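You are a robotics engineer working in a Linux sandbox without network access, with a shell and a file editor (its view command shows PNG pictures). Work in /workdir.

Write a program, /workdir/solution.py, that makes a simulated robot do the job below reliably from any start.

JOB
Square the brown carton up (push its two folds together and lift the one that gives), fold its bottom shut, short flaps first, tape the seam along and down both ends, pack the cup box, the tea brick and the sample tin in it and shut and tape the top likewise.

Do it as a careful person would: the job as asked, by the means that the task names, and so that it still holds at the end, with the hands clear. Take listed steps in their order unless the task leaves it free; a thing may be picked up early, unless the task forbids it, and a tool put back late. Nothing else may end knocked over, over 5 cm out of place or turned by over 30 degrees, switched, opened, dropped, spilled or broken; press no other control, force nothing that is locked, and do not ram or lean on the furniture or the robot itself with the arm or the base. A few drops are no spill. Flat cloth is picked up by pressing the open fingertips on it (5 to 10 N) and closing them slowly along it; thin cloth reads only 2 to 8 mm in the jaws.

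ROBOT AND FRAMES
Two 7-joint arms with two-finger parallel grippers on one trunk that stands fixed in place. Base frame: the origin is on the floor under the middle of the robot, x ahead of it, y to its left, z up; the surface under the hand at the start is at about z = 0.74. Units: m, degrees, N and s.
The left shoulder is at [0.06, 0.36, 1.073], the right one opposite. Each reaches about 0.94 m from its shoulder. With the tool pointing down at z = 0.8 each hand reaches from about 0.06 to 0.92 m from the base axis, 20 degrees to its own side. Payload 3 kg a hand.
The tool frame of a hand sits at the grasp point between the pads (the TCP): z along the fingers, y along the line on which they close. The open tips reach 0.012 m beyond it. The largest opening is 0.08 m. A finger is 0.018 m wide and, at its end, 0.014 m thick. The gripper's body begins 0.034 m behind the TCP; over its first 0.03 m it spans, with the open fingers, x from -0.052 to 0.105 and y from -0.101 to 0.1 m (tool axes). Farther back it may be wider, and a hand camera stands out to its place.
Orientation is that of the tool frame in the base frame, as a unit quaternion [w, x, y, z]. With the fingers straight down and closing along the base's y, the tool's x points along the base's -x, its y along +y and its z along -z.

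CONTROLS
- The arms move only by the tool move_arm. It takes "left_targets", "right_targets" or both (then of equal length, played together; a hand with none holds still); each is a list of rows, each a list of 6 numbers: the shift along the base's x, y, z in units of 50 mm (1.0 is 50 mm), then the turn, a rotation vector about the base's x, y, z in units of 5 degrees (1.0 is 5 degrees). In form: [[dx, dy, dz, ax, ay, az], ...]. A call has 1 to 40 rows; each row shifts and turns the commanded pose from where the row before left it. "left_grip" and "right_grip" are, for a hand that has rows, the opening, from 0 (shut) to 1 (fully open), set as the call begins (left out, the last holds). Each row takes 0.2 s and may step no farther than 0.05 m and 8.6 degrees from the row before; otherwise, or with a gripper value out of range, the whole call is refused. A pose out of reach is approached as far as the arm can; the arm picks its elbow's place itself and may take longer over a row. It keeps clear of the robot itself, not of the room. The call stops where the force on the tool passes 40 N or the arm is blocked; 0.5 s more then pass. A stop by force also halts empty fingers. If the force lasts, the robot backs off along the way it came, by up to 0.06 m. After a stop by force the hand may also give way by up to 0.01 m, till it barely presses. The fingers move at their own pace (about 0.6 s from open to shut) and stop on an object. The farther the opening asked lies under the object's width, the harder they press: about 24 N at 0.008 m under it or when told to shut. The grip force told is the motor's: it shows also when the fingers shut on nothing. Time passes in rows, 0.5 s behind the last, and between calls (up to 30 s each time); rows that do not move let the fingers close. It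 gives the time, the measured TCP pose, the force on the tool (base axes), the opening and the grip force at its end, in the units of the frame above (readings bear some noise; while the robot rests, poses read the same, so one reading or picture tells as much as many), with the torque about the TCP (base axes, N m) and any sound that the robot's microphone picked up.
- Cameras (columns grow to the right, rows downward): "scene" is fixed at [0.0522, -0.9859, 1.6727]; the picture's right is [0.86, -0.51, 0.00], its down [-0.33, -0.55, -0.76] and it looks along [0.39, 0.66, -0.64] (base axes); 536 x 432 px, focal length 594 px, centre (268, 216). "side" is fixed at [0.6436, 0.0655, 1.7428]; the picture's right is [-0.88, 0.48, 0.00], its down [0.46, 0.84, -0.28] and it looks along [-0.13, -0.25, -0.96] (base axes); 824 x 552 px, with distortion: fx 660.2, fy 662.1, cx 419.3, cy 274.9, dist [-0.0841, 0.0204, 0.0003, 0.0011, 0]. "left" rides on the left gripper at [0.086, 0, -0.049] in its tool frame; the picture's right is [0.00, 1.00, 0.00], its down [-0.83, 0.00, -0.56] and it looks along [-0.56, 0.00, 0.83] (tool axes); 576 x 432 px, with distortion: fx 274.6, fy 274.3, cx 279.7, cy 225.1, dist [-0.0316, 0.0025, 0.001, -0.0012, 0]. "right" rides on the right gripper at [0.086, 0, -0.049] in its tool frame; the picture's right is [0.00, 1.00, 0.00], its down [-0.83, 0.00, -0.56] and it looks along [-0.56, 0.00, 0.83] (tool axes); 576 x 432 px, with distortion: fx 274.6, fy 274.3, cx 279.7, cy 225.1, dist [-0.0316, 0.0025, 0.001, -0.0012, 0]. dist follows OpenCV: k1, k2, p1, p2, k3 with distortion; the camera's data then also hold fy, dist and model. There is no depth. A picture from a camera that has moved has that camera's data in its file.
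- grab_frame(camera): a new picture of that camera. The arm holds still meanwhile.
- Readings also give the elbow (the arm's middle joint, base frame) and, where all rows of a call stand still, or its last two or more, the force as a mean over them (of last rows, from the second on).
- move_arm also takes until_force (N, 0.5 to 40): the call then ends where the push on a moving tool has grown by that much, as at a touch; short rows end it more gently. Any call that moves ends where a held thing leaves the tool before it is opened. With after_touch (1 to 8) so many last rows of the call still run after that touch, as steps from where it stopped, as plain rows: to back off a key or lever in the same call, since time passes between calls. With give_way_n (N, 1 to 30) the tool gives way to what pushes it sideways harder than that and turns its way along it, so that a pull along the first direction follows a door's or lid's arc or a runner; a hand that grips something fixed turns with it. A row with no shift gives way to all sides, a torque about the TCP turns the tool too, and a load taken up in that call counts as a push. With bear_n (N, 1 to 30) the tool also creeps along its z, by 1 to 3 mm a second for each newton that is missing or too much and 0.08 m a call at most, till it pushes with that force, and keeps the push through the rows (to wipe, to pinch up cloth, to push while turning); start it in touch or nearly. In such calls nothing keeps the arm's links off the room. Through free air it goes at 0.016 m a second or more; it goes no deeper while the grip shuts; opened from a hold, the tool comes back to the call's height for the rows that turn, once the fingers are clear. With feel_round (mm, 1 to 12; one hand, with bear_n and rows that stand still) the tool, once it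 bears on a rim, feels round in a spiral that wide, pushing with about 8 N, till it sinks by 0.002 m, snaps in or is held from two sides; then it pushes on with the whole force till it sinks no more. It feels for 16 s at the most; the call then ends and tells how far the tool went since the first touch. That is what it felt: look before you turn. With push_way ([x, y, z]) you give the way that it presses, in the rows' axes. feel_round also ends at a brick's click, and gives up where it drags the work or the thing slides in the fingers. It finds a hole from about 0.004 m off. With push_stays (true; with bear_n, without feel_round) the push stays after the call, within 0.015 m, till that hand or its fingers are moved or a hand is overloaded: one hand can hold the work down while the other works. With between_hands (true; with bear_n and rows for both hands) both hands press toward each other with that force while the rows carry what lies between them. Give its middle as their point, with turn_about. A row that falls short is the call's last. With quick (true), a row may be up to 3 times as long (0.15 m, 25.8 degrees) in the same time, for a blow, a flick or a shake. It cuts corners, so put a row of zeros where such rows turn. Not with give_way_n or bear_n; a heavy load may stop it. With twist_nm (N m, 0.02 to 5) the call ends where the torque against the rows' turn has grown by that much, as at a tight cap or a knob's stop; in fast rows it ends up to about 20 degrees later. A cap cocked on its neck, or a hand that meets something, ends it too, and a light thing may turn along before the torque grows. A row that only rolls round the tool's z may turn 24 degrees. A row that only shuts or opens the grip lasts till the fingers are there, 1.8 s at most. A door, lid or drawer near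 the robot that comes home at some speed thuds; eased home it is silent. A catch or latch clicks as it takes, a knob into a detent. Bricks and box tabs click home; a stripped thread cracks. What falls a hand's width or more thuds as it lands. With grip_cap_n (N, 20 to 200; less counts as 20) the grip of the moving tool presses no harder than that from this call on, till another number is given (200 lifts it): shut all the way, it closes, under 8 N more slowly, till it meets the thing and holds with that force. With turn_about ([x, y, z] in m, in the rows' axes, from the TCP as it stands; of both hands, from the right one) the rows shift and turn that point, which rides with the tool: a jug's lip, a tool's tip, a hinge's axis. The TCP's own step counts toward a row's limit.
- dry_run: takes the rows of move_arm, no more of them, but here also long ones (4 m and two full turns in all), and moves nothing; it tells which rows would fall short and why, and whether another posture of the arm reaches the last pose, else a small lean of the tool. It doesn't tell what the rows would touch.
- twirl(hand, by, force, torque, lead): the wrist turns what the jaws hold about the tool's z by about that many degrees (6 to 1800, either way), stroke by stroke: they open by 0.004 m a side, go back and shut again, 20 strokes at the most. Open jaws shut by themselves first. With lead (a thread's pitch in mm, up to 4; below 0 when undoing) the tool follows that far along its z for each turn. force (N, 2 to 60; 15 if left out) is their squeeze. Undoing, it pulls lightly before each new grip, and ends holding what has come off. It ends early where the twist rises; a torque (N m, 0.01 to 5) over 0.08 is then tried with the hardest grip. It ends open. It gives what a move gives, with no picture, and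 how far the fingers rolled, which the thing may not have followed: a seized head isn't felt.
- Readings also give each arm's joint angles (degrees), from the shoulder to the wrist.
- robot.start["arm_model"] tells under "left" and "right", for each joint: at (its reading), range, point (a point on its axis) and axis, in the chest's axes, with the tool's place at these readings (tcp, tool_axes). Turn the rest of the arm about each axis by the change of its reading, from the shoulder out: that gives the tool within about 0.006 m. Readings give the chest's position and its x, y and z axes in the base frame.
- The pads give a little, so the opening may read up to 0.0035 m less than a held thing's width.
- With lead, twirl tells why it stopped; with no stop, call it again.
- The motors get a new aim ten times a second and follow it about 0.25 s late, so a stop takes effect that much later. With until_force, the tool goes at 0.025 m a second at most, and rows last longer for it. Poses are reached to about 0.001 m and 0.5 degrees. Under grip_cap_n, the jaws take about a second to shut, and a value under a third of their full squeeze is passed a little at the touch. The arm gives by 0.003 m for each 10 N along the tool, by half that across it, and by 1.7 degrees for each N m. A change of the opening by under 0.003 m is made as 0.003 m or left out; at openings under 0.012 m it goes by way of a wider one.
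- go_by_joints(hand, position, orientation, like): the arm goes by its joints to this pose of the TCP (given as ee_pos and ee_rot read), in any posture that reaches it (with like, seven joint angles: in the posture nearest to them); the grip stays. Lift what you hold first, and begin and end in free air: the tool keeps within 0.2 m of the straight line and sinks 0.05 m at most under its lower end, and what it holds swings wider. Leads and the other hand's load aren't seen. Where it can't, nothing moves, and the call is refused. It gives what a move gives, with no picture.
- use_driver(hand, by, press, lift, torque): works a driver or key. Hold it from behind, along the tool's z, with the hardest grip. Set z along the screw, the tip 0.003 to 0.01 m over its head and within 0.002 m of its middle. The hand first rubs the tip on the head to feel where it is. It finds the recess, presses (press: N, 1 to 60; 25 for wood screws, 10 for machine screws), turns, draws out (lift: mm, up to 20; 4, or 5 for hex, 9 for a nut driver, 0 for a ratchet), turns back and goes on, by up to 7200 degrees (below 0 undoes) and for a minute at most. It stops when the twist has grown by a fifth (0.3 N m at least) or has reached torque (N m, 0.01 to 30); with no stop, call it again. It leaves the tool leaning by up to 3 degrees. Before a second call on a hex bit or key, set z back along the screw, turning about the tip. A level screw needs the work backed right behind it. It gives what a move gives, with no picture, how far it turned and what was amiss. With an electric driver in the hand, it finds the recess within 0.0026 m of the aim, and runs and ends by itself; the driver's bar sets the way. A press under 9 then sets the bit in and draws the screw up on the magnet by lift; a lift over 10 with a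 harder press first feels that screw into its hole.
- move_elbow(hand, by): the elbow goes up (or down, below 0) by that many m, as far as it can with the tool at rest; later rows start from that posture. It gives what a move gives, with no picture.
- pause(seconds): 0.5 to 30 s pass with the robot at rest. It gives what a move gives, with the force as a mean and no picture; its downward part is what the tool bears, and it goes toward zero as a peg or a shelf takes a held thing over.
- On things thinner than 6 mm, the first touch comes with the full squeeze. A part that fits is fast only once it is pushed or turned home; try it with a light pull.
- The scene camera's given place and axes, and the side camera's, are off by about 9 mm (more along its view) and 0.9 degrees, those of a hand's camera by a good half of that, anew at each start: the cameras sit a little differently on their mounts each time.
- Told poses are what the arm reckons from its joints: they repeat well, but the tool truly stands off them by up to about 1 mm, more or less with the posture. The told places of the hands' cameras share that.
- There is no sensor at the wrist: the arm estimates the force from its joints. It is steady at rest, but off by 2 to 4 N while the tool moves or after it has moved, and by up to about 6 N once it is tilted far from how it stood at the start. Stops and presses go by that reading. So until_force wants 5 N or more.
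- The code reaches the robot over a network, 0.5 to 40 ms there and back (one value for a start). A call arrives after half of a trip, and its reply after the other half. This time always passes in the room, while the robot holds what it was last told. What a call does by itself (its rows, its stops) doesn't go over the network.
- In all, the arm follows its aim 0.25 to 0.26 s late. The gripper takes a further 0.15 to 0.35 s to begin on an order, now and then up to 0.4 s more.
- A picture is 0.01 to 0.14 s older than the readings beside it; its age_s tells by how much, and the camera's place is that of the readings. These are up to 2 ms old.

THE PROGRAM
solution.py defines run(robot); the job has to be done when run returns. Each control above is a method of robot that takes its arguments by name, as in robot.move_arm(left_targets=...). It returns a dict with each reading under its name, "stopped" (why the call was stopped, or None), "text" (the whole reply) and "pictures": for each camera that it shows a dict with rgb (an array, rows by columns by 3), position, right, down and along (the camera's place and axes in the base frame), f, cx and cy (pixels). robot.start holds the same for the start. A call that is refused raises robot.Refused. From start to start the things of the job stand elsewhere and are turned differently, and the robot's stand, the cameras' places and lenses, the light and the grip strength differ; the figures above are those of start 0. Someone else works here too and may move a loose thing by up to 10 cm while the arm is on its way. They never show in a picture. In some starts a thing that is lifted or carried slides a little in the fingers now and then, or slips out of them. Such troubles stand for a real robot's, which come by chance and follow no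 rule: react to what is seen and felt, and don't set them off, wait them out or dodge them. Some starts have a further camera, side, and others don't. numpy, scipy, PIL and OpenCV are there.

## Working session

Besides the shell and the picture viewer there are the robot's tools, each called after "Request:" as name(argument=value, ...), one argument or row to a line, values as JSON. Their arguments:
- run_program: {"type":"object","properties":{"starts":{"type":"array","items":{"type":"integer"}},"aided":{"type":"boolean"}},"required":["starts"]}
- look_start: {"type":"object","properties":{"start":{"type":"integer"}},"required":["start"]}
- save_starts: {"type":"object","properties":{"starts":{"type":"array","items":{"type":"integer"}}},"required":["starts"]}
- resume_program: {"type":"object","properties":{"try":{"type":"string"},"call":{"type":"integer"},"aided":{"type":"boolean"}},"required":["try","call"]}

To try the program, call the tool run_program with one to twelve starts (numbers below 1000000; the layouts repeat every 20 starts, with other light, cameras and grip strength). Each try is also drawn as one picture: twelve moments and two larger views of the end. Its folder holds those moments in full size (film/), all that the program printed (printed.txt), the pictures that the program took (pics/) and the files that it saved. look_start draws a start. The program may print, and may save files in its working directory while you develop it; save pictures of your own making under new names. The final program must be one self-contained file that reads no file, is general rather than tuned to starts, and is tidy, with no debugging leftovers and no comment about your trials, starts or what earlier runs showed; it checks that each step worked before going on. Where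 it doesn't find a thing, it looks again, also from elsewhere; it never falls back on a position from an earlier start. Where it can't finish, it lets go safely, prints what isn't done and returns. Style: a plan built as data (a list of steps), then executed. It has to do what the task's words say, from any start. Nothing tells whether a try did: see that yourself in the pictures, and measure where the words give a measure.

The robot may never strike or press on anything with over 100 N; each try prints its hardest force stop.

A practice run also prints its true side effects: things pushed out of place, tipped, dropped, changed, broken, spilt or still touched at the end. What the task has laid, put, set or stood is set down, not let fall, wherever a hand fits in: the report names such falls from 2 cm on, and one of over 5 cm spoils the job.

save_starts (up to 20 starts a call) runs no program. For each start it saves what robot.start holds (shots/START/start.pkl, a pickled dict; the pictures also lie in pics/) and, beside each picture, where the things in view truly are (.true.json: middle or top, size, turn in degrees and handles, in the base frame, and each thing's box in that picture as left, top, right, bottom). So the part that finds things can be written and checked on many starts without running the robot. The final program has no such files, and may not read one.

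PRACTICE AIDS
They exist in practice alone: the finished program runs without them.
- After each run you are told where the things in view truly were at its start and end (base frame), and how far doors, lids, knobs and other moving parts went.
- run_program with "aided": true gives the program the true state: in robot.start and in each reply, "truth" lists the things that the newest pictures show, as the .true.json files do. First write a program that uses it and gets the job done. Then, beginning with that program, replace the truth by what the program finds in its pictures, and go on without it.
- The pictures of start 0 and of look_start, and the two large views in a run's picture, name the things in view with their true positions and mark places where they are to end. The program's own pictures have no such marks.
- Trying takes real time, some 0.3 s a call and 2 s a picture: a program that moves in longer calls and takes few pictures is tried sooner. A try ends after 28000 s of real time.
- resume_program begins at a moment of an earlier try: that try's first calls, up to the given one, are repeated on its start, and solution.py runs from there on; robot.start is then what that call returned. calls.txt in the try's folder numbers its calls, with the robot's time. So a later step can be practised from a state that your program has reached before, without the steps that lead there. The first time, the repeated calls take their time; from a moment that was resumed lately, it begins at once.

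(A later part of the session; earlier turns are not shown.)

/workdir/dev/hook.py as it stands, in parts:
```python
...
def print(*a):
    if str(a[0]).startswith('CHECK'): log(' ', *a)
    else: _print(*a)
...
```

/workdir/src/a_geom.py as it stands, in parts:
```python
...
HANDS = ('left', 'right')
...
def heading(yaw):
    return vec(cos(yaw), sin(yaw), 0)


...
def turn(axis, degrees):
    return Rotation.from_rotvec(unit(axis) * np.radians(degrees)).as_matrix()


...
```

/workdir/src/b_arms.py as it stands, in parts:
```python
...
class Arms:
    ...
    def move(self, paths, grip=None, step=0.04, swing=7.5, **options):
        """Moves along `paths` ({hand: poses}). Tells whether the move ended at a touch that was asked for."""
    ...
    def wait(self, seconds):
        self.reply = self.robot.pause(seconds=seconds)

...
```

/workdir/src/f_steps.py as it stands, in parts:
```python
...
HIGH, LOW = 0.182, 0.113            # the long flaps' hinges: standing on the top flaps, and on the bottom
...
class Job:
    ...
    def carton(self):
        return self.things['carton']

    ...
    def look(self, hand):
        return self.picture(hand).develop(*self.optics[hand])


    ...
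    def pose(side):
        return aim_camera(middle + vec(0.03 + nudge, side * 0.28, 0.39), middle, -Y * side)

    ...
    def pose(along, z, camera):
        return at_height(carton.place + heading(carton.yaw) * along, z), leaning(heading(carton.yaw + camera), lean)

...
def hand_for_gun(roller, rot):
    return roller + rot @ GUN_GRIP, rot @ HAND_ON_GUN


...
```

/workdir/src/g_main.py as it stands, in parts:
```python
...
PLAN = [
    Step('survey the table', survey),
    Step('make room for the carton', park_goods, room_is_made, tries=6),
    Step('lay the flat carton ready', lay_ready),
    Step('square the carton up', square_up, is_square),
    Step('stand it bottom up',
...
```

```bash
cd /workdir && cat dev/hook.py dev/ed.py dv.py lg.sh
```

```text
# ================================================================= DEV HOOK
import pickle, base64, time, traceback
np.set_printoptions(precision=3, suppress=True, linewidth=200)
LOG = open('log.txt', 'w')
def log(*a): LOG.write(' '.join(map(str, a)) + '\n'); LOG.flush()
class Proxy:
    def __init__(s, r, n=0):
        s._r = r; s.start = r.start; s.Refused = r.Refused; s.n = n; s.truth = {}; s.last = r.start; s.fresh = {}; s.job = None
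    def __getattr__(s, k):
        f = getattr(s._r, k)
        def call(**kw):
            o = f(**kw); s.n += 1; s.last = o
            for t in o.get('truth') or []:
                b = s.truth.get(t['name'])
                if b and 'centre' in t and 'now' not in t and t['name'] in GOODS and np.linalg.norm(np.subtract(t['centre'], b['centre'])) > 0.006 and not (s.job and s.job.arms.load):
                    log('  MOVED', t['name'], np.array(b['centre']), np.array(t['centre']), t['yaw'], t['tilt'])
            for t in o.get('truth') or []: s.truth[t['name']] = t; s.fresh[t['name']] = t
            if k == 'grab_frame':
                log(f'   .{s.n} pic {kw["camera"]}')
            else:
                hs = [h for h in HANDS if h + '_targets' in kw or kw.get('hand') == h] or HANDS
                log(f'   .{s.n} {o["clock"]:.0f}s {k[:4]}', *[f"{h[0]}{np.array(o[h+'_ee_pos'])} F{np.round(o[h+'_wrist_force']).astype(int)} g{o[h+'_grip_width']*1000:.0f} q{np.round(o[h+'_joint angles']).astype(int)}" for h in hs], (o.get('stopped') or '')[:70].replace('stopped in ', ''), o.get('heard') or '', changed(o), gun_note(s, o) if 'right' in hs else '')
            return o
        return call
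def gun_note(P, o):
    t = [t for t in o.get('truth') or [] if t['name'] == 'red tape gun']
    if not t or not 0.012 < o['right_grip_width'] < 0.03: return ''
    w, *xyz = o['right_ee_rot']; R = Rotation.from_quat([*xyz, w]).as_matrix() @ HAND_ON_GUN.T
    d = (vec(*t[0]['centre']) - o['right_ee_pos']) @ R + GUN_GRIP - vec(-0.1415, 0.0505, 0)
    return 'GUN%s tilt%d/%d G%.0f' % (np.round(d * 1000).astype(int), t[0]['tilt'], np.degrees(np.arccos(R[2, 2])), o['right_grip_force'])
def angles(o):
    T = {t['name']: t for t in o.get('truth') or []} if 'clock' in o else o
    return ' '.join(''.join(w[0] for w in k.split()[2:]) + '=%d' % t['now'] for k, t in sorted(T.items()) if 'now' in t and 'carton' in k and abs(t['now']) > 1.5 and 'back wall' not in k and 'left wall' not in k)
def true_carton(T, flat):
    g = lambda n: vec(*T['brown carton' + n]['centre'])
    if flat and 'brown carton' in T: return g('') + heading(T['brown carton']['yaw']) * 0.07, T['brown carton']['yaw']
    for a, b in ((' left wall', ' right wall'), ('', ' back wall')):
        if 'brown carton' + a in T and 'brown carton' + b in T and 'centre' in T['brown carton' + a]:
            d = g(b) - g(a)
            if np.hypot(*d[:2]) > 0.1: return (g(a) + g(b)) / 2, yaw_of(d)
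    return None
_see = see_carton
def see_carton(job, *variants):
    P = job.arms.robot; P.fresh = {}; t0 = time.process_time()
    try:
        return _see(job, *variants)
    finally:
        c = job.carton; tc = true_carton(P.fresh, not variants[0].joints)
        log('  SEE carton %.3f %.3f %.1f' % (c.x, c.y, c.yaw), 'q%.2f' % c.quality, np.round(c.joints), 'err', None if tc is None else (np.round((c.place - tc[0])[:2] * 1000, 1), round(wrap(c.yaw - tc[1], 90), 1)), angles(P.fresh), 'cpu %.1f' % (time.process_time() - t0))
_locate = locate
def locate(views, variants, *a):
    f = _locate(views, variants, *a)
    log('    locate', variants[0].colours[0], None if f is None else '%.4f %.4f %.1f q%.2f %s' % (f.x, f.y, f.yaw, f.quality, np.round(f.joints)))
    return f
_thing = see_thing
def see_thing(job, name, *a):
    c = _thing(job, name, *a); t = job.arms.robot.truth.get('red tape gun' if 'gun' in name else name)
    if t:
        p = vec(*t['centre']) - ('gun' in name) * turn(Z, t['yaw']) @ vec(-0.1415, 0.0505, 0)
        log('  SEE', name, 'q%.2f' % c.quality, 'err', np.round((c.place - p)[:2] * 1000, 1), round(wrap(c.yaw - t['yaw'], c.period), 1), 'tilt', t['tilt'])
    return c
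_hw = handle_width
def handle_width(view):
    w = _hw(view); log('  CHECK handle %.1f' % (w * 1000)); return w
def dump(job, index):
    th = lambda t: None if t is None else (t.x, t.y, t.yaw, t.size, t.joints)
    L = job.layout
    S = {k: v for k, v in vars(job).items() if k not in ('arms', 'things', 'layout', 'gun_rest', 'table')}
    pickle.dump(dict(index=index, n=job.arms.robot.n, rest=S, things={k: th(t) for k, t in job.things.items()}, gun=th(job.gun_rest), aim=job.arms.aim,
                     table=job.table and vars(job.table), layout=L and (L.work, L.taping, th(L.flat), L.needed)), open(f'state_{index}.pkl', 'wb'))
def restore(job, S):
    mv = lambda t, v: None if v is None else replace(t.moved(v[:2], v[2]), quality=1)
    S['rest'].pop('held', 0)
    vars(job).update(S['rest']); job.table = Table.__new__(Table); vars(job.table).update(S['table']); job.arms.aim = S['aim']
    for k, v in S['things'].items():
        job.things[k] = mv(good(k, v[3]) if k in GOODS else gun() if 'gun' in k else flat_carton() if S['index'] < 4 else box(*OUTER, LOW), v)
    if S['index'] >= 4:
        ch = ALL[S['index'] - 1].raw
        shape = ch.keywords['shape'] if getattr(ch, 'func', 0) is carton_is else lying_tube(87) if S['index'] == 4 else box(*OUTER, HIGH + .002) if S['index'] == 10 else box(*OUTER, LOW, short=0, long=-56)
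        job.things['carton'] = mv(shape, S['things']['carton'])
    job.gun_rest = mv(gun(), S['gun']); w, t, f, n = S['layout']; job.layout = Layout(w, t, mv(flat_carton(), f), n)
def wrap_step(index, step):
    action = step.action; step.raw = step.check
    def act(job, **kw):
        if job.arms.robot.at != index: dump(job, index)
        job.arms.robot.at = index
        log(f'STEP {index} {step.text} call {job.arms.robot.n} t={job.arms.reply["clock"]:.0f}')
        try: action(job, **kw)
        except Failed as e:
            log('  FAILED', e); raise
        if index == 0: log('  layout', job.layout.work, job.layout.taping, 'edge', job.table.edge, {k: (round(t.x, 3), round(t.y, 3), round(t.yaw)) for k, t in job.things.items()})
    step.action = act
    check = step.check
    def chk(job):
        try: r = check(job)
        except Failed as e:
            log('  FAILED check', e); raise
        if not r: log('  FAILED check')
        return r
    if check: step.check = chk
_print = print
def print(*a):
    if str(a[0]).startswith('CHECK'): log(' ', *a)
    else: _print(*a)
_run, _Job, ALL = run, Job, list(PLAN)
def run(robot):
    global Job
    S = pickle.loads(zlib.decompress(base64.b64decode(STATE))) if STATE else None
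    P = Proxy(robot, S['n'] if S else 0); P.at = -1
    for i, s in enumerate(PLAN): wrap_step(i, s)
    del PLAN[STOP:]
    jobs = []
    def Job(arms):
        job = _Job(arms); jobs.append(job); P.job = job
        if S: restore(job, S)
        return job
    if S: del PLAN[:S['index']]
    try: _run(P)
    except Exception: log(traceback.format_exc()); print(traceback.format_exc()[-600:])
    if P.at == STOP - 1: dump(jobs[0], STOP)
    log('END call', P.n, P.last.get('clock'), angles(P.truth))
import zlib
_was = {}
def changed(o):
    out = []
    for w in angles(o).split():
        k, v = w.split('=')
        if abs(int(v) - _was.get(k, 0)) > 1: out.append(w); _was[k] = int(v)
    return ' '.join(out)
def sub(f,a,b):
    f='/workdir/src/'+{'a':'a_geom','b':'b_arms','c':'c_view','d':'d_find','e':'e_layout','f':'f_steps','g':'g_main'}[f]+'.py'
    s=open(f).read(); assert s.count(a)==1,(f,a,s.count(a)); open(f,'w').write(s.replace(a,b))
def fn(f,name,new):
    """replace a top-level def"""
    import re
    f='/workdir/src/'+{'a':'a_geom','b':'b_arms','c':'c_view','d':'d_find','e':'e_layout','f':'f_steps','g':'g_main'}[f]+'.py'
    s=open(f).read(); a=s.index('\ndef '+name+'(')+1; m=re.search(r'\n\n\n(?=\S)',s[a:]); b=a+m.start() if m else len(s)-1
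    open(f,'w').write(s[:a]+new.strip('\n')+s[b:])
#!/usr/bin/env python3
# dv.py [STOP] [RUN INDEX] : build dev solution; with RUN INDEX resume state
import sys,glob,zlib,base64,pickle,os,py_compile
a=sys.argv[1:]; stop=int(a[0]) if a else 99; st=''
if len(a)>2:
    d=sorted(glob.glob('/workdir/runs/'+a[1]+'*'))[-1]; raw=open(f'{d}/state_{a[2]}.pkl','rb').read(); st=base64.b64encode(zlib.compress(raw)).decode(); print(os.path.basename(d),'call',pickle.loads(raw)['n'])
s=''.join(open(f).read() for f in sorted(glob.glob('/workdir/src/*.py')))+open('/workdir/dev/hook.py').read()+f'STOP={stop}\nSTATE={st!r}\n'
if os.environ.get('X'): s+=open(os.environ['X']).read()
open('/workdir/solution.py','w').write(s); py_compile.compile('/workdir/solution.py',doraise=True)
#!/bin/bash
# lg.sh RUN [STEP [q]] : overview, or the details of one step
f=$(ls -d /workdir/runs/$1* | tail -1)/log.txt
if [ -z "$2" ]; then grep -E "^STEP|SEE|FAILED|MOVED (cup box|tea brick|sample tin)|^END|Error|CHECK" $f | sed 's/np.float64//g; s/array//g; s/ cpu.*//; s/[][()]//g; s/^STEP \([0-9]*\) .* call/S\1/; s/ tilt 0//' | tr -s ' ' | cut -c1-110 | awk '/^S[0-9]/{printf "\n%s",$0;next}{printf " |%s",$0}END{print ""}'
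else awk -v s="$2" '/^STEP/{c=($2==s)} c' $f | sed "s/np.float64//g; s/array//g; s/move //; $([ -z "$3" ] && echo 's/ q\[[^]]*\]//g')" | grep -v " pic " | grep -vE "MOVED (celadon|leaflet|low|small|bamboo|caddy|red)" | tr -s ' ' | cut -c1-170; fi
```

```bash
cd /workdir && ls runs | tail -12; ./lg.sh 059 9 | tail -50; cat tmp/x4.py | head -80
```

```text
054_start21
054_start26
054_start28
054_start31
055_start28
056_start28
057_start28
058_start21
058_start26
058_start28
058_start31
059_start28
STEP 9 tape the bottom call 104 t=216
 .107 217s r[0.642 0.048 1.042] F[ 6 5 -2] g22 bbf=90 fbf=90 lbf=90 rbf=90 rw=87 GUN[ 2 2 -1] tilt91/90 G21
 .108 218s paus l[ 0.431 -0.065 0.936] F[ 0 0 11] g47 r[0.642 0.048 1.042] F[ 7 5 -1] g22 GUN[ 2 1 -1] tilt91/90 G21
 .109 219s r[0.642 0.048 1.054] F[ 5 4 -2] g22 GUN[ 2 2 -1] tilt91/90 G21
 .110 220s paus l[ 0.43 -0.065 0.936] F[ 0 0 11] g47 r[0.642 0.048 1.054] F[ 5 4 -2] g22 GUN[ 2 2 -1] tilt91/90 G21
 .112 221s r[0.639 0.047 1.054] F[ 6 5 -2] g22 GUN[ 1 3 -1] tilt91/90 G21
 .113 222s paus l[ 0.43 -0.065 0.936] F[ 0 0 11] g47 r[0.639 0.047 1.054] F[ 6 5 -2] g22 GUN[ 1 2 -1] tilt91/90 G21
 .114 223s r[0.639 0.047 1.066] F[ 5 5 -2] g22 GUN[ 2 3 -1] tilt91/90 G22
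 .115 224s paus l[ 0.43 -0.065 0.936] F[ 0 0 11] g47 r[0.639 0.047 1.066] F[ 5 5 -2] g22 GUN[ 2 3 -1] tilt91/90 G21
 .117 225s r[0.637 0.045 1.067] F[ 6 5 -1] g23 GUN[ 2 3 -1] tilt91/90 G21
 .118 226s paus l[ 0.43 -0.065 0.936] F[ 0 0 11] g47 r[0.637 0.045 1.067] F[ 6 6 -2] g23 GUN[ 2 3 -1] tilt91/90 G21
 .119 228s r[0.636 0.045 1.077] F[ 6 5 -1] g23 GUN[ 1 3 -1] tilt91/90 G21
 .120 228s paus l[ 0.43 -0.065 0.936] F[-1 0 11] g47 r[0.636 0.045 1.077] F[ 6 5 -1] g23 GUN[ 1 3 -1] tilt91/90 G21
 .122 230s r[0.634 0.043 1.078] F[ 6 7 -1] g23 rip GUN[ 2 4 -1] tilt91/90 G22
 .123 230s paus l[ 0.43 -0.065 0.936] F[-1 0 11] g47 r[0.634 0.043 1.078] F[ 6 7 -1] g23 GUN[ 2 4 -1] tilt91/90 G21
 .124 232s r[0.633 0.044 1.09 ] F[6 5 0] g23 GUN[2 4 0] tilt91/90 G21
 .125 233s paus l[ 0.43 -0.065 0.936] F[-1 -1 11] g47 r[0.633 0.044 1.09 ] F[6 5 0] g23 GUN[2 4 0] tilt91/90 G21
END call 126 None bbf=90 fbf=90 ftf=1 lbf=90 rbf=90 rw=87
def probe(job):
    arms = job.arms; u = heading(job.carton.yaw)
    arms.aim = {h: arms.pose(h) for h in HANDS}
    job.look('right'); arms.robot.grab_frame(camera='scene')
    for d in (0.004, 0.003, 0.003, 0.003):
        arms.shift('right', -u * d, step=0.002); arms.wait(0.5)
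        arms.shift('right', Z * 0.012, step=0.004); arms.wait(0.5)
        arms.robot.grab_frame(camera='scene')
PLAN[9].action = probe; PLAN[9].check = None
```

```bash
cd /workdir && ./lg.sh 058_start28 9 q | head -48; ./lg.sh 058_start21 9 q | head -48
```

```text
STEP 9 tape the bottom call 104 t=185
 .105 190s r[ 0.431 -0.424 1. ] F[1 0 0] g80 q[ -4 -16 -5 144 -4 66 -6] 
 .106 191s r[ 0.431 -0.423 0.829] F[1 0 1] g80 q[ -4 8 -5 150 -3 38 -6] 
 locate red 0.6186 -0.4592 -0.2 q0.92 []
 SEE tape gun q0.92 err [ 0.1 -1.7] -0.2 tilt 0
 .108 193s r[ 0.431 -0.423 0.829] F[1 0 0] g48 q[ -4 8 -5 150 -3 37 -6] 
 .109 194s r[ 0.43 -0.424 0.769] F[ 0 -1 1] g48 q[ -4 18 -5 149 -2 28 -7] 
 .110 196s r[ 0.43 -0.424 0.769] F[ 1 -1 0] g22 q[ -4 18 -5 149 -2 28 -7] GUN[2 1 0] tilt0/0 G22
 .111 197s paus l[0.515 0.161 1.173] F[1 0 1] g80 q[ 32 -10 -9 114 2 79 -67] r[ 0.43 -0.424 0.769] F[1 0 1] g22 q[ -4 18 -5 149 -2 28 -7] GUN[2 0 0] tilt0/0 G21
 .112 200s r[ 0.46 -0.443 0.872] F[2 2 0] g22 q[-30 34 1 114 35 101 -40] GUN[ 2 1 -1] tilt68/67 G21
 .113 202s r[ 0.473 -0.457 0.93 ] F[ 2 4 -1] g22 q[-38 38 2 110 47 118 -36] GUN[ 2 1 -1] tilt89/88 G21
 .114 204s r[ 0.568 -0.238 1.19 ] F[ 4 3 -1] g22 q[-22 27 17 93 68 131 8] GUN[ 2 0 -1] tilt91/90 G21
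 .115 208s l[ 0.43 -0.064 0.999] F[ 1 -1 0] g76 q[ 44 7 5 121 -1 52 -103] 
 .116 209s l[ 0.429 -0.065 0.96 ] F[0 0 4] g76 q[ 44 10 5 123 -2 47 -103] bbf=56 fbf=52 
 .117 211s l[ 0.43 -0.064 0.936] F[ 0 0 11] g47 q[ 48 13 1 124 0 43 -103] bbf=90 fbf=90 
 .118 214s r[0.662 0.06 1.143] F[4 2 0] g22 q[ 2 46 24 76 86 94 72] GUN[2 1 0] tilt91/90 G21
 CHECK handle 21.0
 .120 215s r[0.656 0.056 1.052] F[2 3 0] g22 q[ 2 52 23 78 83 95 65] GUN[ 2 0 -1] tilt91/90 G21
 .121 216s r[0.645 0.05 1.042] F[ 5 6 -1] g22 q[ 1 50 23 82 83 95 62] GUN[ 2 2 -1] tilt91/90 G21
 .122 223s r[0.635 0.045 1.117] F[ 2 4 -3] g22 q[-1 42 25 86 85 95 67] GUN[ 3 1 -1] tilt91/90 G21
 .123 225s r[0.605 0.028 1.147] F[ 4 3 -1] g22 q[-4 35 26 93 85 98 57] GUN[ 3 1 -1] tilt91/90 G21
 .124 230s r[0.606 0.028 1.125] F[3 4 6] g22 q[-4 37 26 92 84 98 55] rip GUN[ 3 1 -1] tilt91/90 G21
 .125 231s r[0.59 0.022 1.125] F[ 5 5 14] g22 q[-5 34 26 97 84 99 54] GUN[ 3 1 -1] tilt91/90 G21
 .126 233s l[0.456 0.177 1.094] F[0 0 1] g48 q[ 37 -20 -11 136 -4 64 -124] 
 .127 242s r[ 0.395 -0.082 1.081] F[4 4 5] g22 q[-14 11 25 132 70 111 -13] rip, rip, rip, rip GUN[ 2 2 -1] tilt90/89 G22
 .128 248s r[ 0.255 -0.156 1.03 ] F[3 3 3] g22 q[-18 -4 22 156 58 112 -47] rip, rip, rip, rip GUN[2 2 0] tilt90/89 G21
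 .129 250s l[ 0.549 -0.001 0.984] F[0 0 1] g68 q[ 42 16 -6 111 2 53 -118] 
 .130 252s l[ 0.55 -0.003 0.935] F[-3 -1 16] g68 q[ 44 20 -8 113 4 47 -119] 
 .131 253s r[ 0.231 -0.168 1.013] F[ 3 3 -1] g22 q[-18 -4 21 160 56 111 -52] GUN[3 1 0] tilt90/90 G21
 .132 259s r[ 0.252 -0.157 0.958] F[-2 0 0] g25 q[-16 11 21 154 55 102 -55] rip, rip, rip GUN[ 6 -7 -2] tilt89/90 G21
 .133 263s r[ 0.252 -0.156 0.997] F[ 4 3 -2] g25 q[-16 5 20 157 58 109 -33] GUN[ 6 -7 -2] tilt90/89 G21
 .134 264s r[ 0.259 -0.152 1.131] F[4 3 0] g25 q[-16 -19 17 157 68 126 -12] snap GUN[ 6 -7 -2] tilt90/89 G21
 .135 266s r[ 0.406 -0.357 1.191] F[ 2 4 -2] g25 q[-27 7 2 118 49 145 -13] GUN[ 6 -6 -2] tilt90/89 G21
 .136 268s l[ 0.55 -0.002 1.095] F[ 1 1 -1] g68 q[ 42 10 -6 103 1 68 -117] 
 .137 271s r[ 0.464 -0.444 0.911] F[ 3 2 -2] g25 q[-28 29 -1 115 35 105 -39] GUN[ 6 -6 -2] tilt67/67 G21
 .138 274s r[ 0.434 -0.424 0.799] F[0 0 1] g22 q[ -6 13 -4 150 -3 32 -7] GUN[ 4 1 -9] tilt9/0 G21
 .139 277s r[ 0.434 -0.425 0.77 ] F[ 0 -1 0] g22 q[ -6 18 -3 148 -3 28 -7] row 12 (right hand): the force on the tool changed by as mu GUN[ 5 1 -1] tilt0/0 G21
 .140 279s r[ 0.434 -0.424 0.77 ] F[0 0 1] g48 q[ -6 18 -3 148 -3 28 -7] 
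 .141 280s r[ 0.433 -0.424 0.97 ] F[ 1 -1 0] g48 q[ -5 -13 -4 147 -4 61 -7] 
 .142 283s l[0.513 0.159 1.174] F[ 0 -1 -1] g80 q[ 35 -10 -11 114 1 79 -66] r[ 0.512 -0.226 1.173] F[ 0 -2 -2] g80 q[ 15 -14 0 118 3 80 -75] 
 locate card 0.4867 -0.0334 27.9 q0.88 [ 2. 83. 82.]
 SEE carton 0.487 -0.033 27.9 q0.88 [ 2. 83. 82.] err (([-0.8, -1.4]), (0.5)) bbf=90 fbf=90 lbf=90 rbf=90 rw=87 cpu 1.5
 .145 287s l[0.559 0.145 1.102] F[1 0 1] g80 q[ 34 -1 -18 116 24 69 -105] r[ 0.414 -0.21 1.102] F[1 0 1] g80 q[ 17 -39 0 155 22 51 -63] 
 CHECK tape 68 69 68 70 68 69 69 69 69 68 67 69 68 68 68 70 66 33 28 2 0 0 0 1 0 0 1 1 0 0
 FAILED check
STEP 9 tape the bottom call 146 t=287
 .147 289s r[ 0.432 -0.424 1. ] F[ 0 -1 2] g80 q[-14 -16 5 144 -1 66 -8] 
 .148 291s r[ 0.432 -0.424 0.829] F[-1 0 0] g80 q[-14 8 5 150 -5 37 -5] 
STEP 9 tape the bottom call 118 t=205
 .119 210s r[ 0.505 -0.395 1. ] F[-2 2 0] g80 q[ 1 -4 -6 132 2 67 6] 
 .120 211s r[ 0.506 -0.394 0.829] F[-1 1 1] g80 q[ 1 16 -6 137 6 42 3] 
 locate red 0.6812 -0.4674 348.1 q0.90 []
 SEE tape gun q0.90 err [ 0.2 -0.6] 0.1 tilt 0
 .122 213s r[ 0.506 -0.394 0.829] F[-1 1 1] g48 q[ 1 16 -6 137 6 42 3] 
 .123 214s r[ 0.506 -0.395 0.769] F[0 0 1] g48 q[ 0 25 -4 135 7 35 1] 
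 .124 216s r[ 0.506 -0.395 0.769] F[-1 0 1] g22 q[ 0 25 -5 136 7 35 1] GUN[ 0 1 -1] tilt0/0 G42
 .125 217s paus l[0.513 0.161 1.173] F[-2 1 0] g80 q[ 33 -10 -10 114 2 80 -67] r[ 0.506 -0.395 0.769] F[-2 0 1] g22 q[ 0 25 -5 136 7 35 1] GUN[-1 1 0] tilt0/0 G42
 .126 221s r[ 0.531 -0.42 0.872] F[-1 1 -5] g22 q[-32 37 5 110 46 96 -32] GUN[-1 1 -1] tilt68/67 G42
 .127 222s r[ 0.542 -0.436 0.93 ] F[-2 1 -6] g22 q[-40 39 7 110 60 110 -30] GUN[ 0 1 -1] tilt88/88 G42
 .128 225s r[ 0.567 -0.24 1.19 ] F[-2 2 -6] g22 q[-26 28 22 94 66 129 9] GUN[ 0 1 -1] tilt90/89 G42
 .129 228s l[ 0.428 -0.064 0.999] F[-1 0 2] g76 q[ 45 7 4 121 0 52 -104] 
 .130 229s l[ 0.429 -0.064 0.96 ] F[-1 0 6] g76 q[ 45 10 4 123 -1 47 -103] bbf=56 fbf=53 
 .131 230s l[ 0.429 -0.064 0.936] F[-1 2 14] g47 q[ 48 13 0 124 0 44 -104] bbf=90 fbf=90 
 .132 233s r[0.666 0.059 1.143] F[-2 1 -6] g22 q[ 0 47 27 76 84 93 72] GUN[ 0 1 -1] tilt90/90 G42
 CHECK handle 20.0
 .134 235s r[0.658 0.055 1.052] F[-4 1 -5] g22 q[ 0 53 26 78 81 93 65] GUN[-1 1 -1] tilt90/90 G42
 .135 236s r[0.647 0.049 1.042] F[ 0 4 -5] g22 q[-1 52 26 81 81 93 62] GUN[-1 1 -1] tilt90/89 G43
 .136 242s r[0.642 0.046 1.117] F[-3 0 -4] g22 q[-3 43 28 85 83 93 68] rip, rip GUN[ 0 1 -1] tilt90/89 G42
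 .137 245s r[0.606 0.028 1.148] F[-1 1 -6] g22 q[-7 36 30 93 84 96 57] GUN[ 0 1 -1] tilt90/90 G42
 .138 250s r[0.606 0.028 1.122] F[-2 2 1] g22 q[-6 38 29 93 82 96 55] rip GUN[-1 1 -1] tilt90/90 G42
 .139 251s r[0.591 0.02 1.122] F[0 4 5] g22 q[-8 35 29 97 83 97 53] GUN[ 0 1 -1] tilt90/89 G42
 .140 253s l[0.458 0.177 1.094] F[-2 0 1] g48 q[ 37 -20 -12 136 -4 64 -125] 
 .141 262s r[ 0.397 -0.08 1.08 ] F[-1 1 3] g22 q[-18 12 30 132 70 110 -13] rip, rip, rip, rip GUN[ 0 1 -1] tilt90/89 G42
 .142 268s r[ 0.257 -0.15 1.029] F[-1 2 4] g22 q[-21 -4 26 156 59 112 -48] rip, rip, rip, rip GUN[-1 1 -1] tilt90/90 G42
 .143 270s l[ 0.549 -0.001 0.984] F[-1 0 0] g68 q[ 42 16 -6 111 2 53 -118] 
 .144 272s l[ 0.55 -0.002 0.935] F[-3 1 17] g68 q[ 44 20 -8 113 4 47 -119] 
 .145 274s r[ 0.234 -0.162 1.012] F[-2 1 -6] g22 q[-22 -4 25 160 57 110 -52] GUN[0 1 0] tilt90/90 G42
 .146 280s r[ 0.242 -0.157 0.955] F[-10 -2 -5] g22 q[-20 10 25 156 55 100 -56] rip, rip GUN[0 1 0] tilt90/90 G42
 .147 284s r[ 0.252 -0.154 0.997] F[-2 2 -7] g22 q[-20 5 24 157 58 108 -33] GUN[1 1 0] tilt90/89 G42
 .148 285s r[ 0.259 -0.15 1.131] F[-2 0 -6] g22 q[-20 -20 20 157 69 127 -12] snap GUN[0 0 0] tilt90/89 G42
 .149 287s r[ 0.405 -0.357 1.192] F[-3 1 -6] g22 q[-30 7 6 118 50 144 -12] GUN[0 0 0] tilt90/89 G42
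 .150 289s l[ 0.549 -0.003 1.094] F[-1 0 3] g68 q[ 43 10 -7 103 1 68 -117] 
 .151 292s r[ 0.533 -0.421 0.912] F[-1 -1 -5] g22 q[-29 32 2 111 48 99 -32] GUN[ 0 1 -1] tilt68/67 G42
 .152 296s r[ 0.508 -0.395 0.8 ] F[ 0 0 -4] g22 q[ 0 20 -5 136 5 39 2] GUN[ 0 1 -1] tilt0/0 G42
 .153 299s r[ 0.508 -0.395 0.769] F[ 0 2 -4] g22 q[ 0 25 -4 135 6 35 1] row 12 (right hand): the force on the tool changed by as mu GUN[0 1 0] tilt0/0 G42
 .154 300s r[ 0.508 -0.395 0.769] F[-1 2 -1] g48 q[ 0 25 -4 135 6 35 1] 
 .155 302s r[ 0.508 -0.395 0.97 ] F[-2 -1 1] g48 q[ 1 -1 -6 133 1 62 5] 
 .156 305s l[0.513 0.159 1.172] F[-1 0 2] g80 q[ 35 -10 -11 114 1 79 -66] r[ 0.512 -0.226 1.173] F[0 0 0] g80 q[ 16 -14 -1 118 2 80 -75] 
 locate card 0.4876 -0.0332 27.5 q0.89 [ 1. 76. 77.]
 SEE carton 0.488 -0.033 27.5 q0.89 [ 1. 76. 77.] err (([-1.4, -1.2]), (-0.1)) bbf=90 fbf=90 lbf=90 rbf=90 rw=87 cpu 1.6
 .159 308s l[0.561 0.144 1.101] F[-2 0 1] g80 q[ 34 0 -18 116 24 69 -106] r[ 0.413 -0.21 1.102] F[0 0 1] g80 q[ 18 -39 -1 155 22 51 -62] 
 CHECK tape 69 69 69 69 68 68 70 67 66 67 68 68 69 68 68 70 66 39 38 24 20 20 20 19 19 20 20 17 7 0
 CHECK tape 64 64 66 66 67 67 67 68 67 68 69 67 68 67 69 63 41 74 78 77 76 74 74 73 71 67 37 6 0 0
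```

```bash
cd /workdir && cat > tmp/x5.py <<'EOF'
def probe(job, height=HIGH):
    arms, yaw = job.arms, job.carton.yaw
    u, w = heading(yaw), heading(yaw + 90)
    arms.aim = {h: arms.pose(h) for h in HANDS}
    point = lambda along, up: job.carton.place + u * along + Z * (height + 0.002 + up)
    def steer(*wps, step=0.006, **kw):
        arms.move({'right': [hand_for_gun(point(a, h), turn(Z, yaw) @ turn(Y, p) @ turn(X, 90)) for a, h, p in wps]}, step=step, **kw)
    arms.robot.grab_frame(camera='scene'); job.look('right')
    P = 80
    steer((0.125, -0.06, 100)); arms.wait(0.5)
    steer((0.125, -0.06, P)); arms.wait(0.5)
    for a in (0.118, 0.114, 0.110, 0.106, 0.102):
        steer((a, -0.06, P), step=0.003); arms.wait(0.5)
    arms.robot.grab_frame(camera='scene'); job.look('right')
    for h in (-0.045, -0.03, -0.015):
        steer((0.102, h, P), step=0.005)
    steer((0.125, -0.01, P)); arms.wait(0.5)
PLAN[9].action = probe; PLAN[9].check = None
EOF
X=tmp/x5.py ./dv.py 10 058_start28 9
```

```text
058_start28 call 104
```

Request:
resume_program(
  try="058_start28",
  call=121,
  aided=true,
)

```text
start 28: the program ran to its end; ended at 238 s after 23 calls; force stops 0; side effects: carton back bottom is still touched; carton front bottom is still touched; tape gun is still touched; picture: runs/060_start28/film.png
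truly, at the start (base frame, m): brown carton middle [0.483, 0.077, 0.742], turned -83.0 degrees; cup box middle [0.354, 0.256, 0.762], turned 41.0 degrees; brown carton inside top [0.434, 0.07, 0.813], turned -83.0 degrees; tea brick middle [0.471, 0.273, 0.753], turned 115.0 degrees; sample tin middle [0.657, 0.276, 0.762], turned -41.0 degrees; leaflet middle [0.825, -0.081, 0.873], turned -81.0 degrees; brown carton back top flap middle [0.591, -0.05, 0.751], turned to 0.0 degrees (shut 90.0, open 0.0); brown carton right top flap middle [0.591, -0.081, 0.744], turned to -0.0 degrees (shut 90.0, open 0.0); brown carton back wall middle [0.501, -0.062, 0.751], turned to 178.0 degrees (shut 90.0, open 0.0); brown carton front top flap middle [0.573, 0.089, 0.742], turned to 0.0 degrees (shut 90.0, open 0.0); brown carton right wall middle [0.505, -0.092, 0.744], turned to 2.0 degrees (shut 90.0, open 0.0); brown carton left top flap middle [0.566, 0.118, 0.748], turned to 0.0 degrees (shut 90.0, open 0.0); celadon cup middle [0.445, 0.47, 0.755], turned 90.0 degrees; small caddy middle [0.523, 0.415, 0.765], turned 90.0 degrees; caddy stopper middle [0.523, 0.49, 0.751], turned 90.0 degrees; brown carton left wall middle [0.479, 0.107, 0.748], turned to 2.0 degrees (shut 90.0, open 0.0)
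truly, at the end (base frame, m): brown carton middle [0.517, -0.098, 0.866], turned 28.0 degrees; cup box middle [0.354, 0.256, 0.762], turned 41.0 degrees; brown carton inside top [0.484, -0.034, 0.916], turned 28.0 degrees; tea brick middle [0.471, 0.273, 0.753], turned 115.0 degrees; sample tin middle [0.657, 0.276, 0.762], turned -41.0 degrees; brown carton left bottom flap middle [0.429, -0.065, 0.918], turned to 90.0 degrees (shut 90.0, open 0.0); brown carton front bottom flap middle [0.501, -0.066, 0.922], turned to 90.1 degrees (shut 90.0, open 0.0); red tape gun middle [0.619, 0.037, 1.059], turned 34.0 degrees; brown carton left wall middle [0.397, -0.08, 0.866], turned to 87.2 degrees (shut 90.0, open 0.0); brown carton back bottom flap middle [0.473, 0.001, 0.922], turned to 90.3 degrees (shut 90.0, open 0.0); brown carton back wall middle [0.457, 0.032, 0.866], turned to 92.8 degrees (shut 90.0, open 0.0); brown carton right bottom flap middle [0.545, -0.001, 0.918], turned to 90.3 degrees (shut 90.0, open 0.0); brown carton left top flap middle [0.397, -0.08, 0.779], turned to 0.0 degrees (shut 90.0, open 0.0); brown carton right wall middle [0.577, 0.014, 0.866], turned to 87.2 degrees (shut 90.0, open 0.0); brown carton front top flap middle [0.517, -0.097, 0.775], turned to 1.7 degrees (shut 90.0, open 0.0); brown carton back top flap middle [0.457, 0.032, 0.775], turned to 0.1 degrees (shut 90.0, open 0.0)
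truly, parts that move: brown carton back top flap turns from 90 (shut) to 0 (open) degrees: 0 at the start, 0 to 0.1 on the way, 0.1 at the end; brown carton right top flap turns from 90 (shut) to 0 (open) degrees: -0 at the start, -0 to -0 on the way, -0 at the end; brown carton back wall turns from 90 (shut) to 0 (open) degrees: 178 at the start, 92.8 to 178 on the way, 92.8 at the end; brown carton front top flap turns from 90 (shut) to 0 (open) degrees: 0 at the start, 0 to 1.8 on the way, 1.7 at the end; brown carton right wall turns from 90 (shut) to 0 (open) degrees: 2 at the start, 2 to 87.2 on the way, 87.2 at the end; brown carton left top flap turns from 90 (shut) to 0 (open) degrees: 0 at the start, 0 to 0 on the way, 0 at the end; brown carton left wall turns from 90 (shut) to 0 (open) degrees: 2 at the start, 2 to 87.2 on the way, 87.2 at the end; brown carton left bottom flap turns from 90 (shut) to 0 (open) degrees: 90 at the start, 90 to 90 on the way, 90 at the end
All steps are done.
```

```bash
cd /workdir && ./lg.sh 060 9 | sed 's/ l\[[^]]*\] F\[[^]]*\] g[0-9]*//'
```

```text
STEP 9 tape the bottom call 104 t=216
 .107 217s r[0.655 0.054 1.042] F[ 4 2 -2] g22 bbf=90 fbf=90 lbf=90 rbf=90 rw=87 GUN[2 1 0] tilt91/89 G21
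 .108 218s paus r[0.655 0.054 1.042] F[ 4 3 -2] g22 GUN[2 1 0] tilt91/89 G21
 .109 221s r[0.598 0.024 1.054] F[ 4 3 -1] g22 GUN[2 1 0] tilt91/89 G21
 .110 222s paus r[0.598 0.024 1.054] F[ 4 3 -1] g22 GUN[ 2 1 -1] tilt91/90 G21
 .111 223s r[0.591 0.021 1.054] F[ 4 5 -1] g22 GUN[ 2 1 -1] tilt91/90 G21
 .112 224s paus r[0.591 0.021 1.054] F[ 4 5 -1] g22 GUN[ 2 1 -1] tilt91/90 G21
 .113 225s r[0.588 0.019 1.055] F[ 7 6 -1] g22 GUN[ 2 2 -1] tilt91/90 G21
 .114 226s paus r[0.588 0.019 1.054] F[ 7 6 -1] g22 GUN[ 2 2 -1] tilt91/90 G21
 .115 227s r[0.585 0.017 1.054] F[7 6 0] g22 GUN[2 2 0] tilt91/89 G21
 .116 228s paus r[0.585 0.018 1.054] F[7 6 0] g22 GUN[2 2 0] tilt91/89 G21
 .117 229s r[0.582 0.015 1.054] F[ 8 7 -1] g23 GUN[ 2 3 -1] tilt91/90 G21
 .118 230s paus r[0.582 0.015 1.054] F[ 8 6 -1] g23 GUN[ 2 3 -1] tilt91/90 G21
 .119 231s r[0.578 0.014 1.055] F[10 8 0] g23 GUN[ 2 5 -1] tilt91/89 G21
 .120 232s paus r[0.578 0.014 1.055] F[10 8 0] g23 GUN[ 2 5 -1] tilt91/89 G21
 .123 233s r[0.578 0.013 1.069] F[ 6 4 -3] g23 rip GUN[ 1 4 -1] tilt91/89 G21
 .124 234s r[0.577 0.014 1.084] F[ 8 4 -1] g23 GUN[ 1 4 -1] tilt91/89 G21
 .125 236s r[0.578 0.014 1.099] F[ 6 5 -1] g23 rip GUN[2 4 0] tilt91/89 G21
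 .126 237s r[0.597 0.024 1.104] F[4 3 0] g22 GUN[ 4 1 -1] tilt91/89 G21
 .127 238s paus r[0.597 0.024 1.104] F[3 3 0] g22 GUN[ 3 1 -1] tilt91/89 G22
END call 127 237.9 bbf=90 fbf=90 ftf=1 lbf=90 rbf=90 rw=87
```

```bash
cd /workdir && ls runs/060_start28/pics runs/060_start28/film | head -40; python3 -c "
from PIL import Image
import glob
fs=sorted(glob.glob('runs/060_start28/pics/*scene.png'))
print(fs)
im=Image.open(fs[-1]).crop((150,20,450,300)).resize((900,840),Image.LANCZOS); im.save('tmp/t.png')"
```

```text
runs/060_start28/film:
00_215s.png
01_215s.png
02_216s.png
03_216s.png
04_216s.png
05_228s.png
06_228s.png
07_232s.png
08_232s.png
09_232s.png
10_238s.png
11_238s.png

runs/060_start28/pics:
151_scene.json
151_scene.png
152_right.json
152_right.png
168_scene.json
168_scene.png
169_right.json
169_right.png
['runs/060_start28/pics/151_scene.png', 'runs/060_start28/pics/168_scene.png']
```

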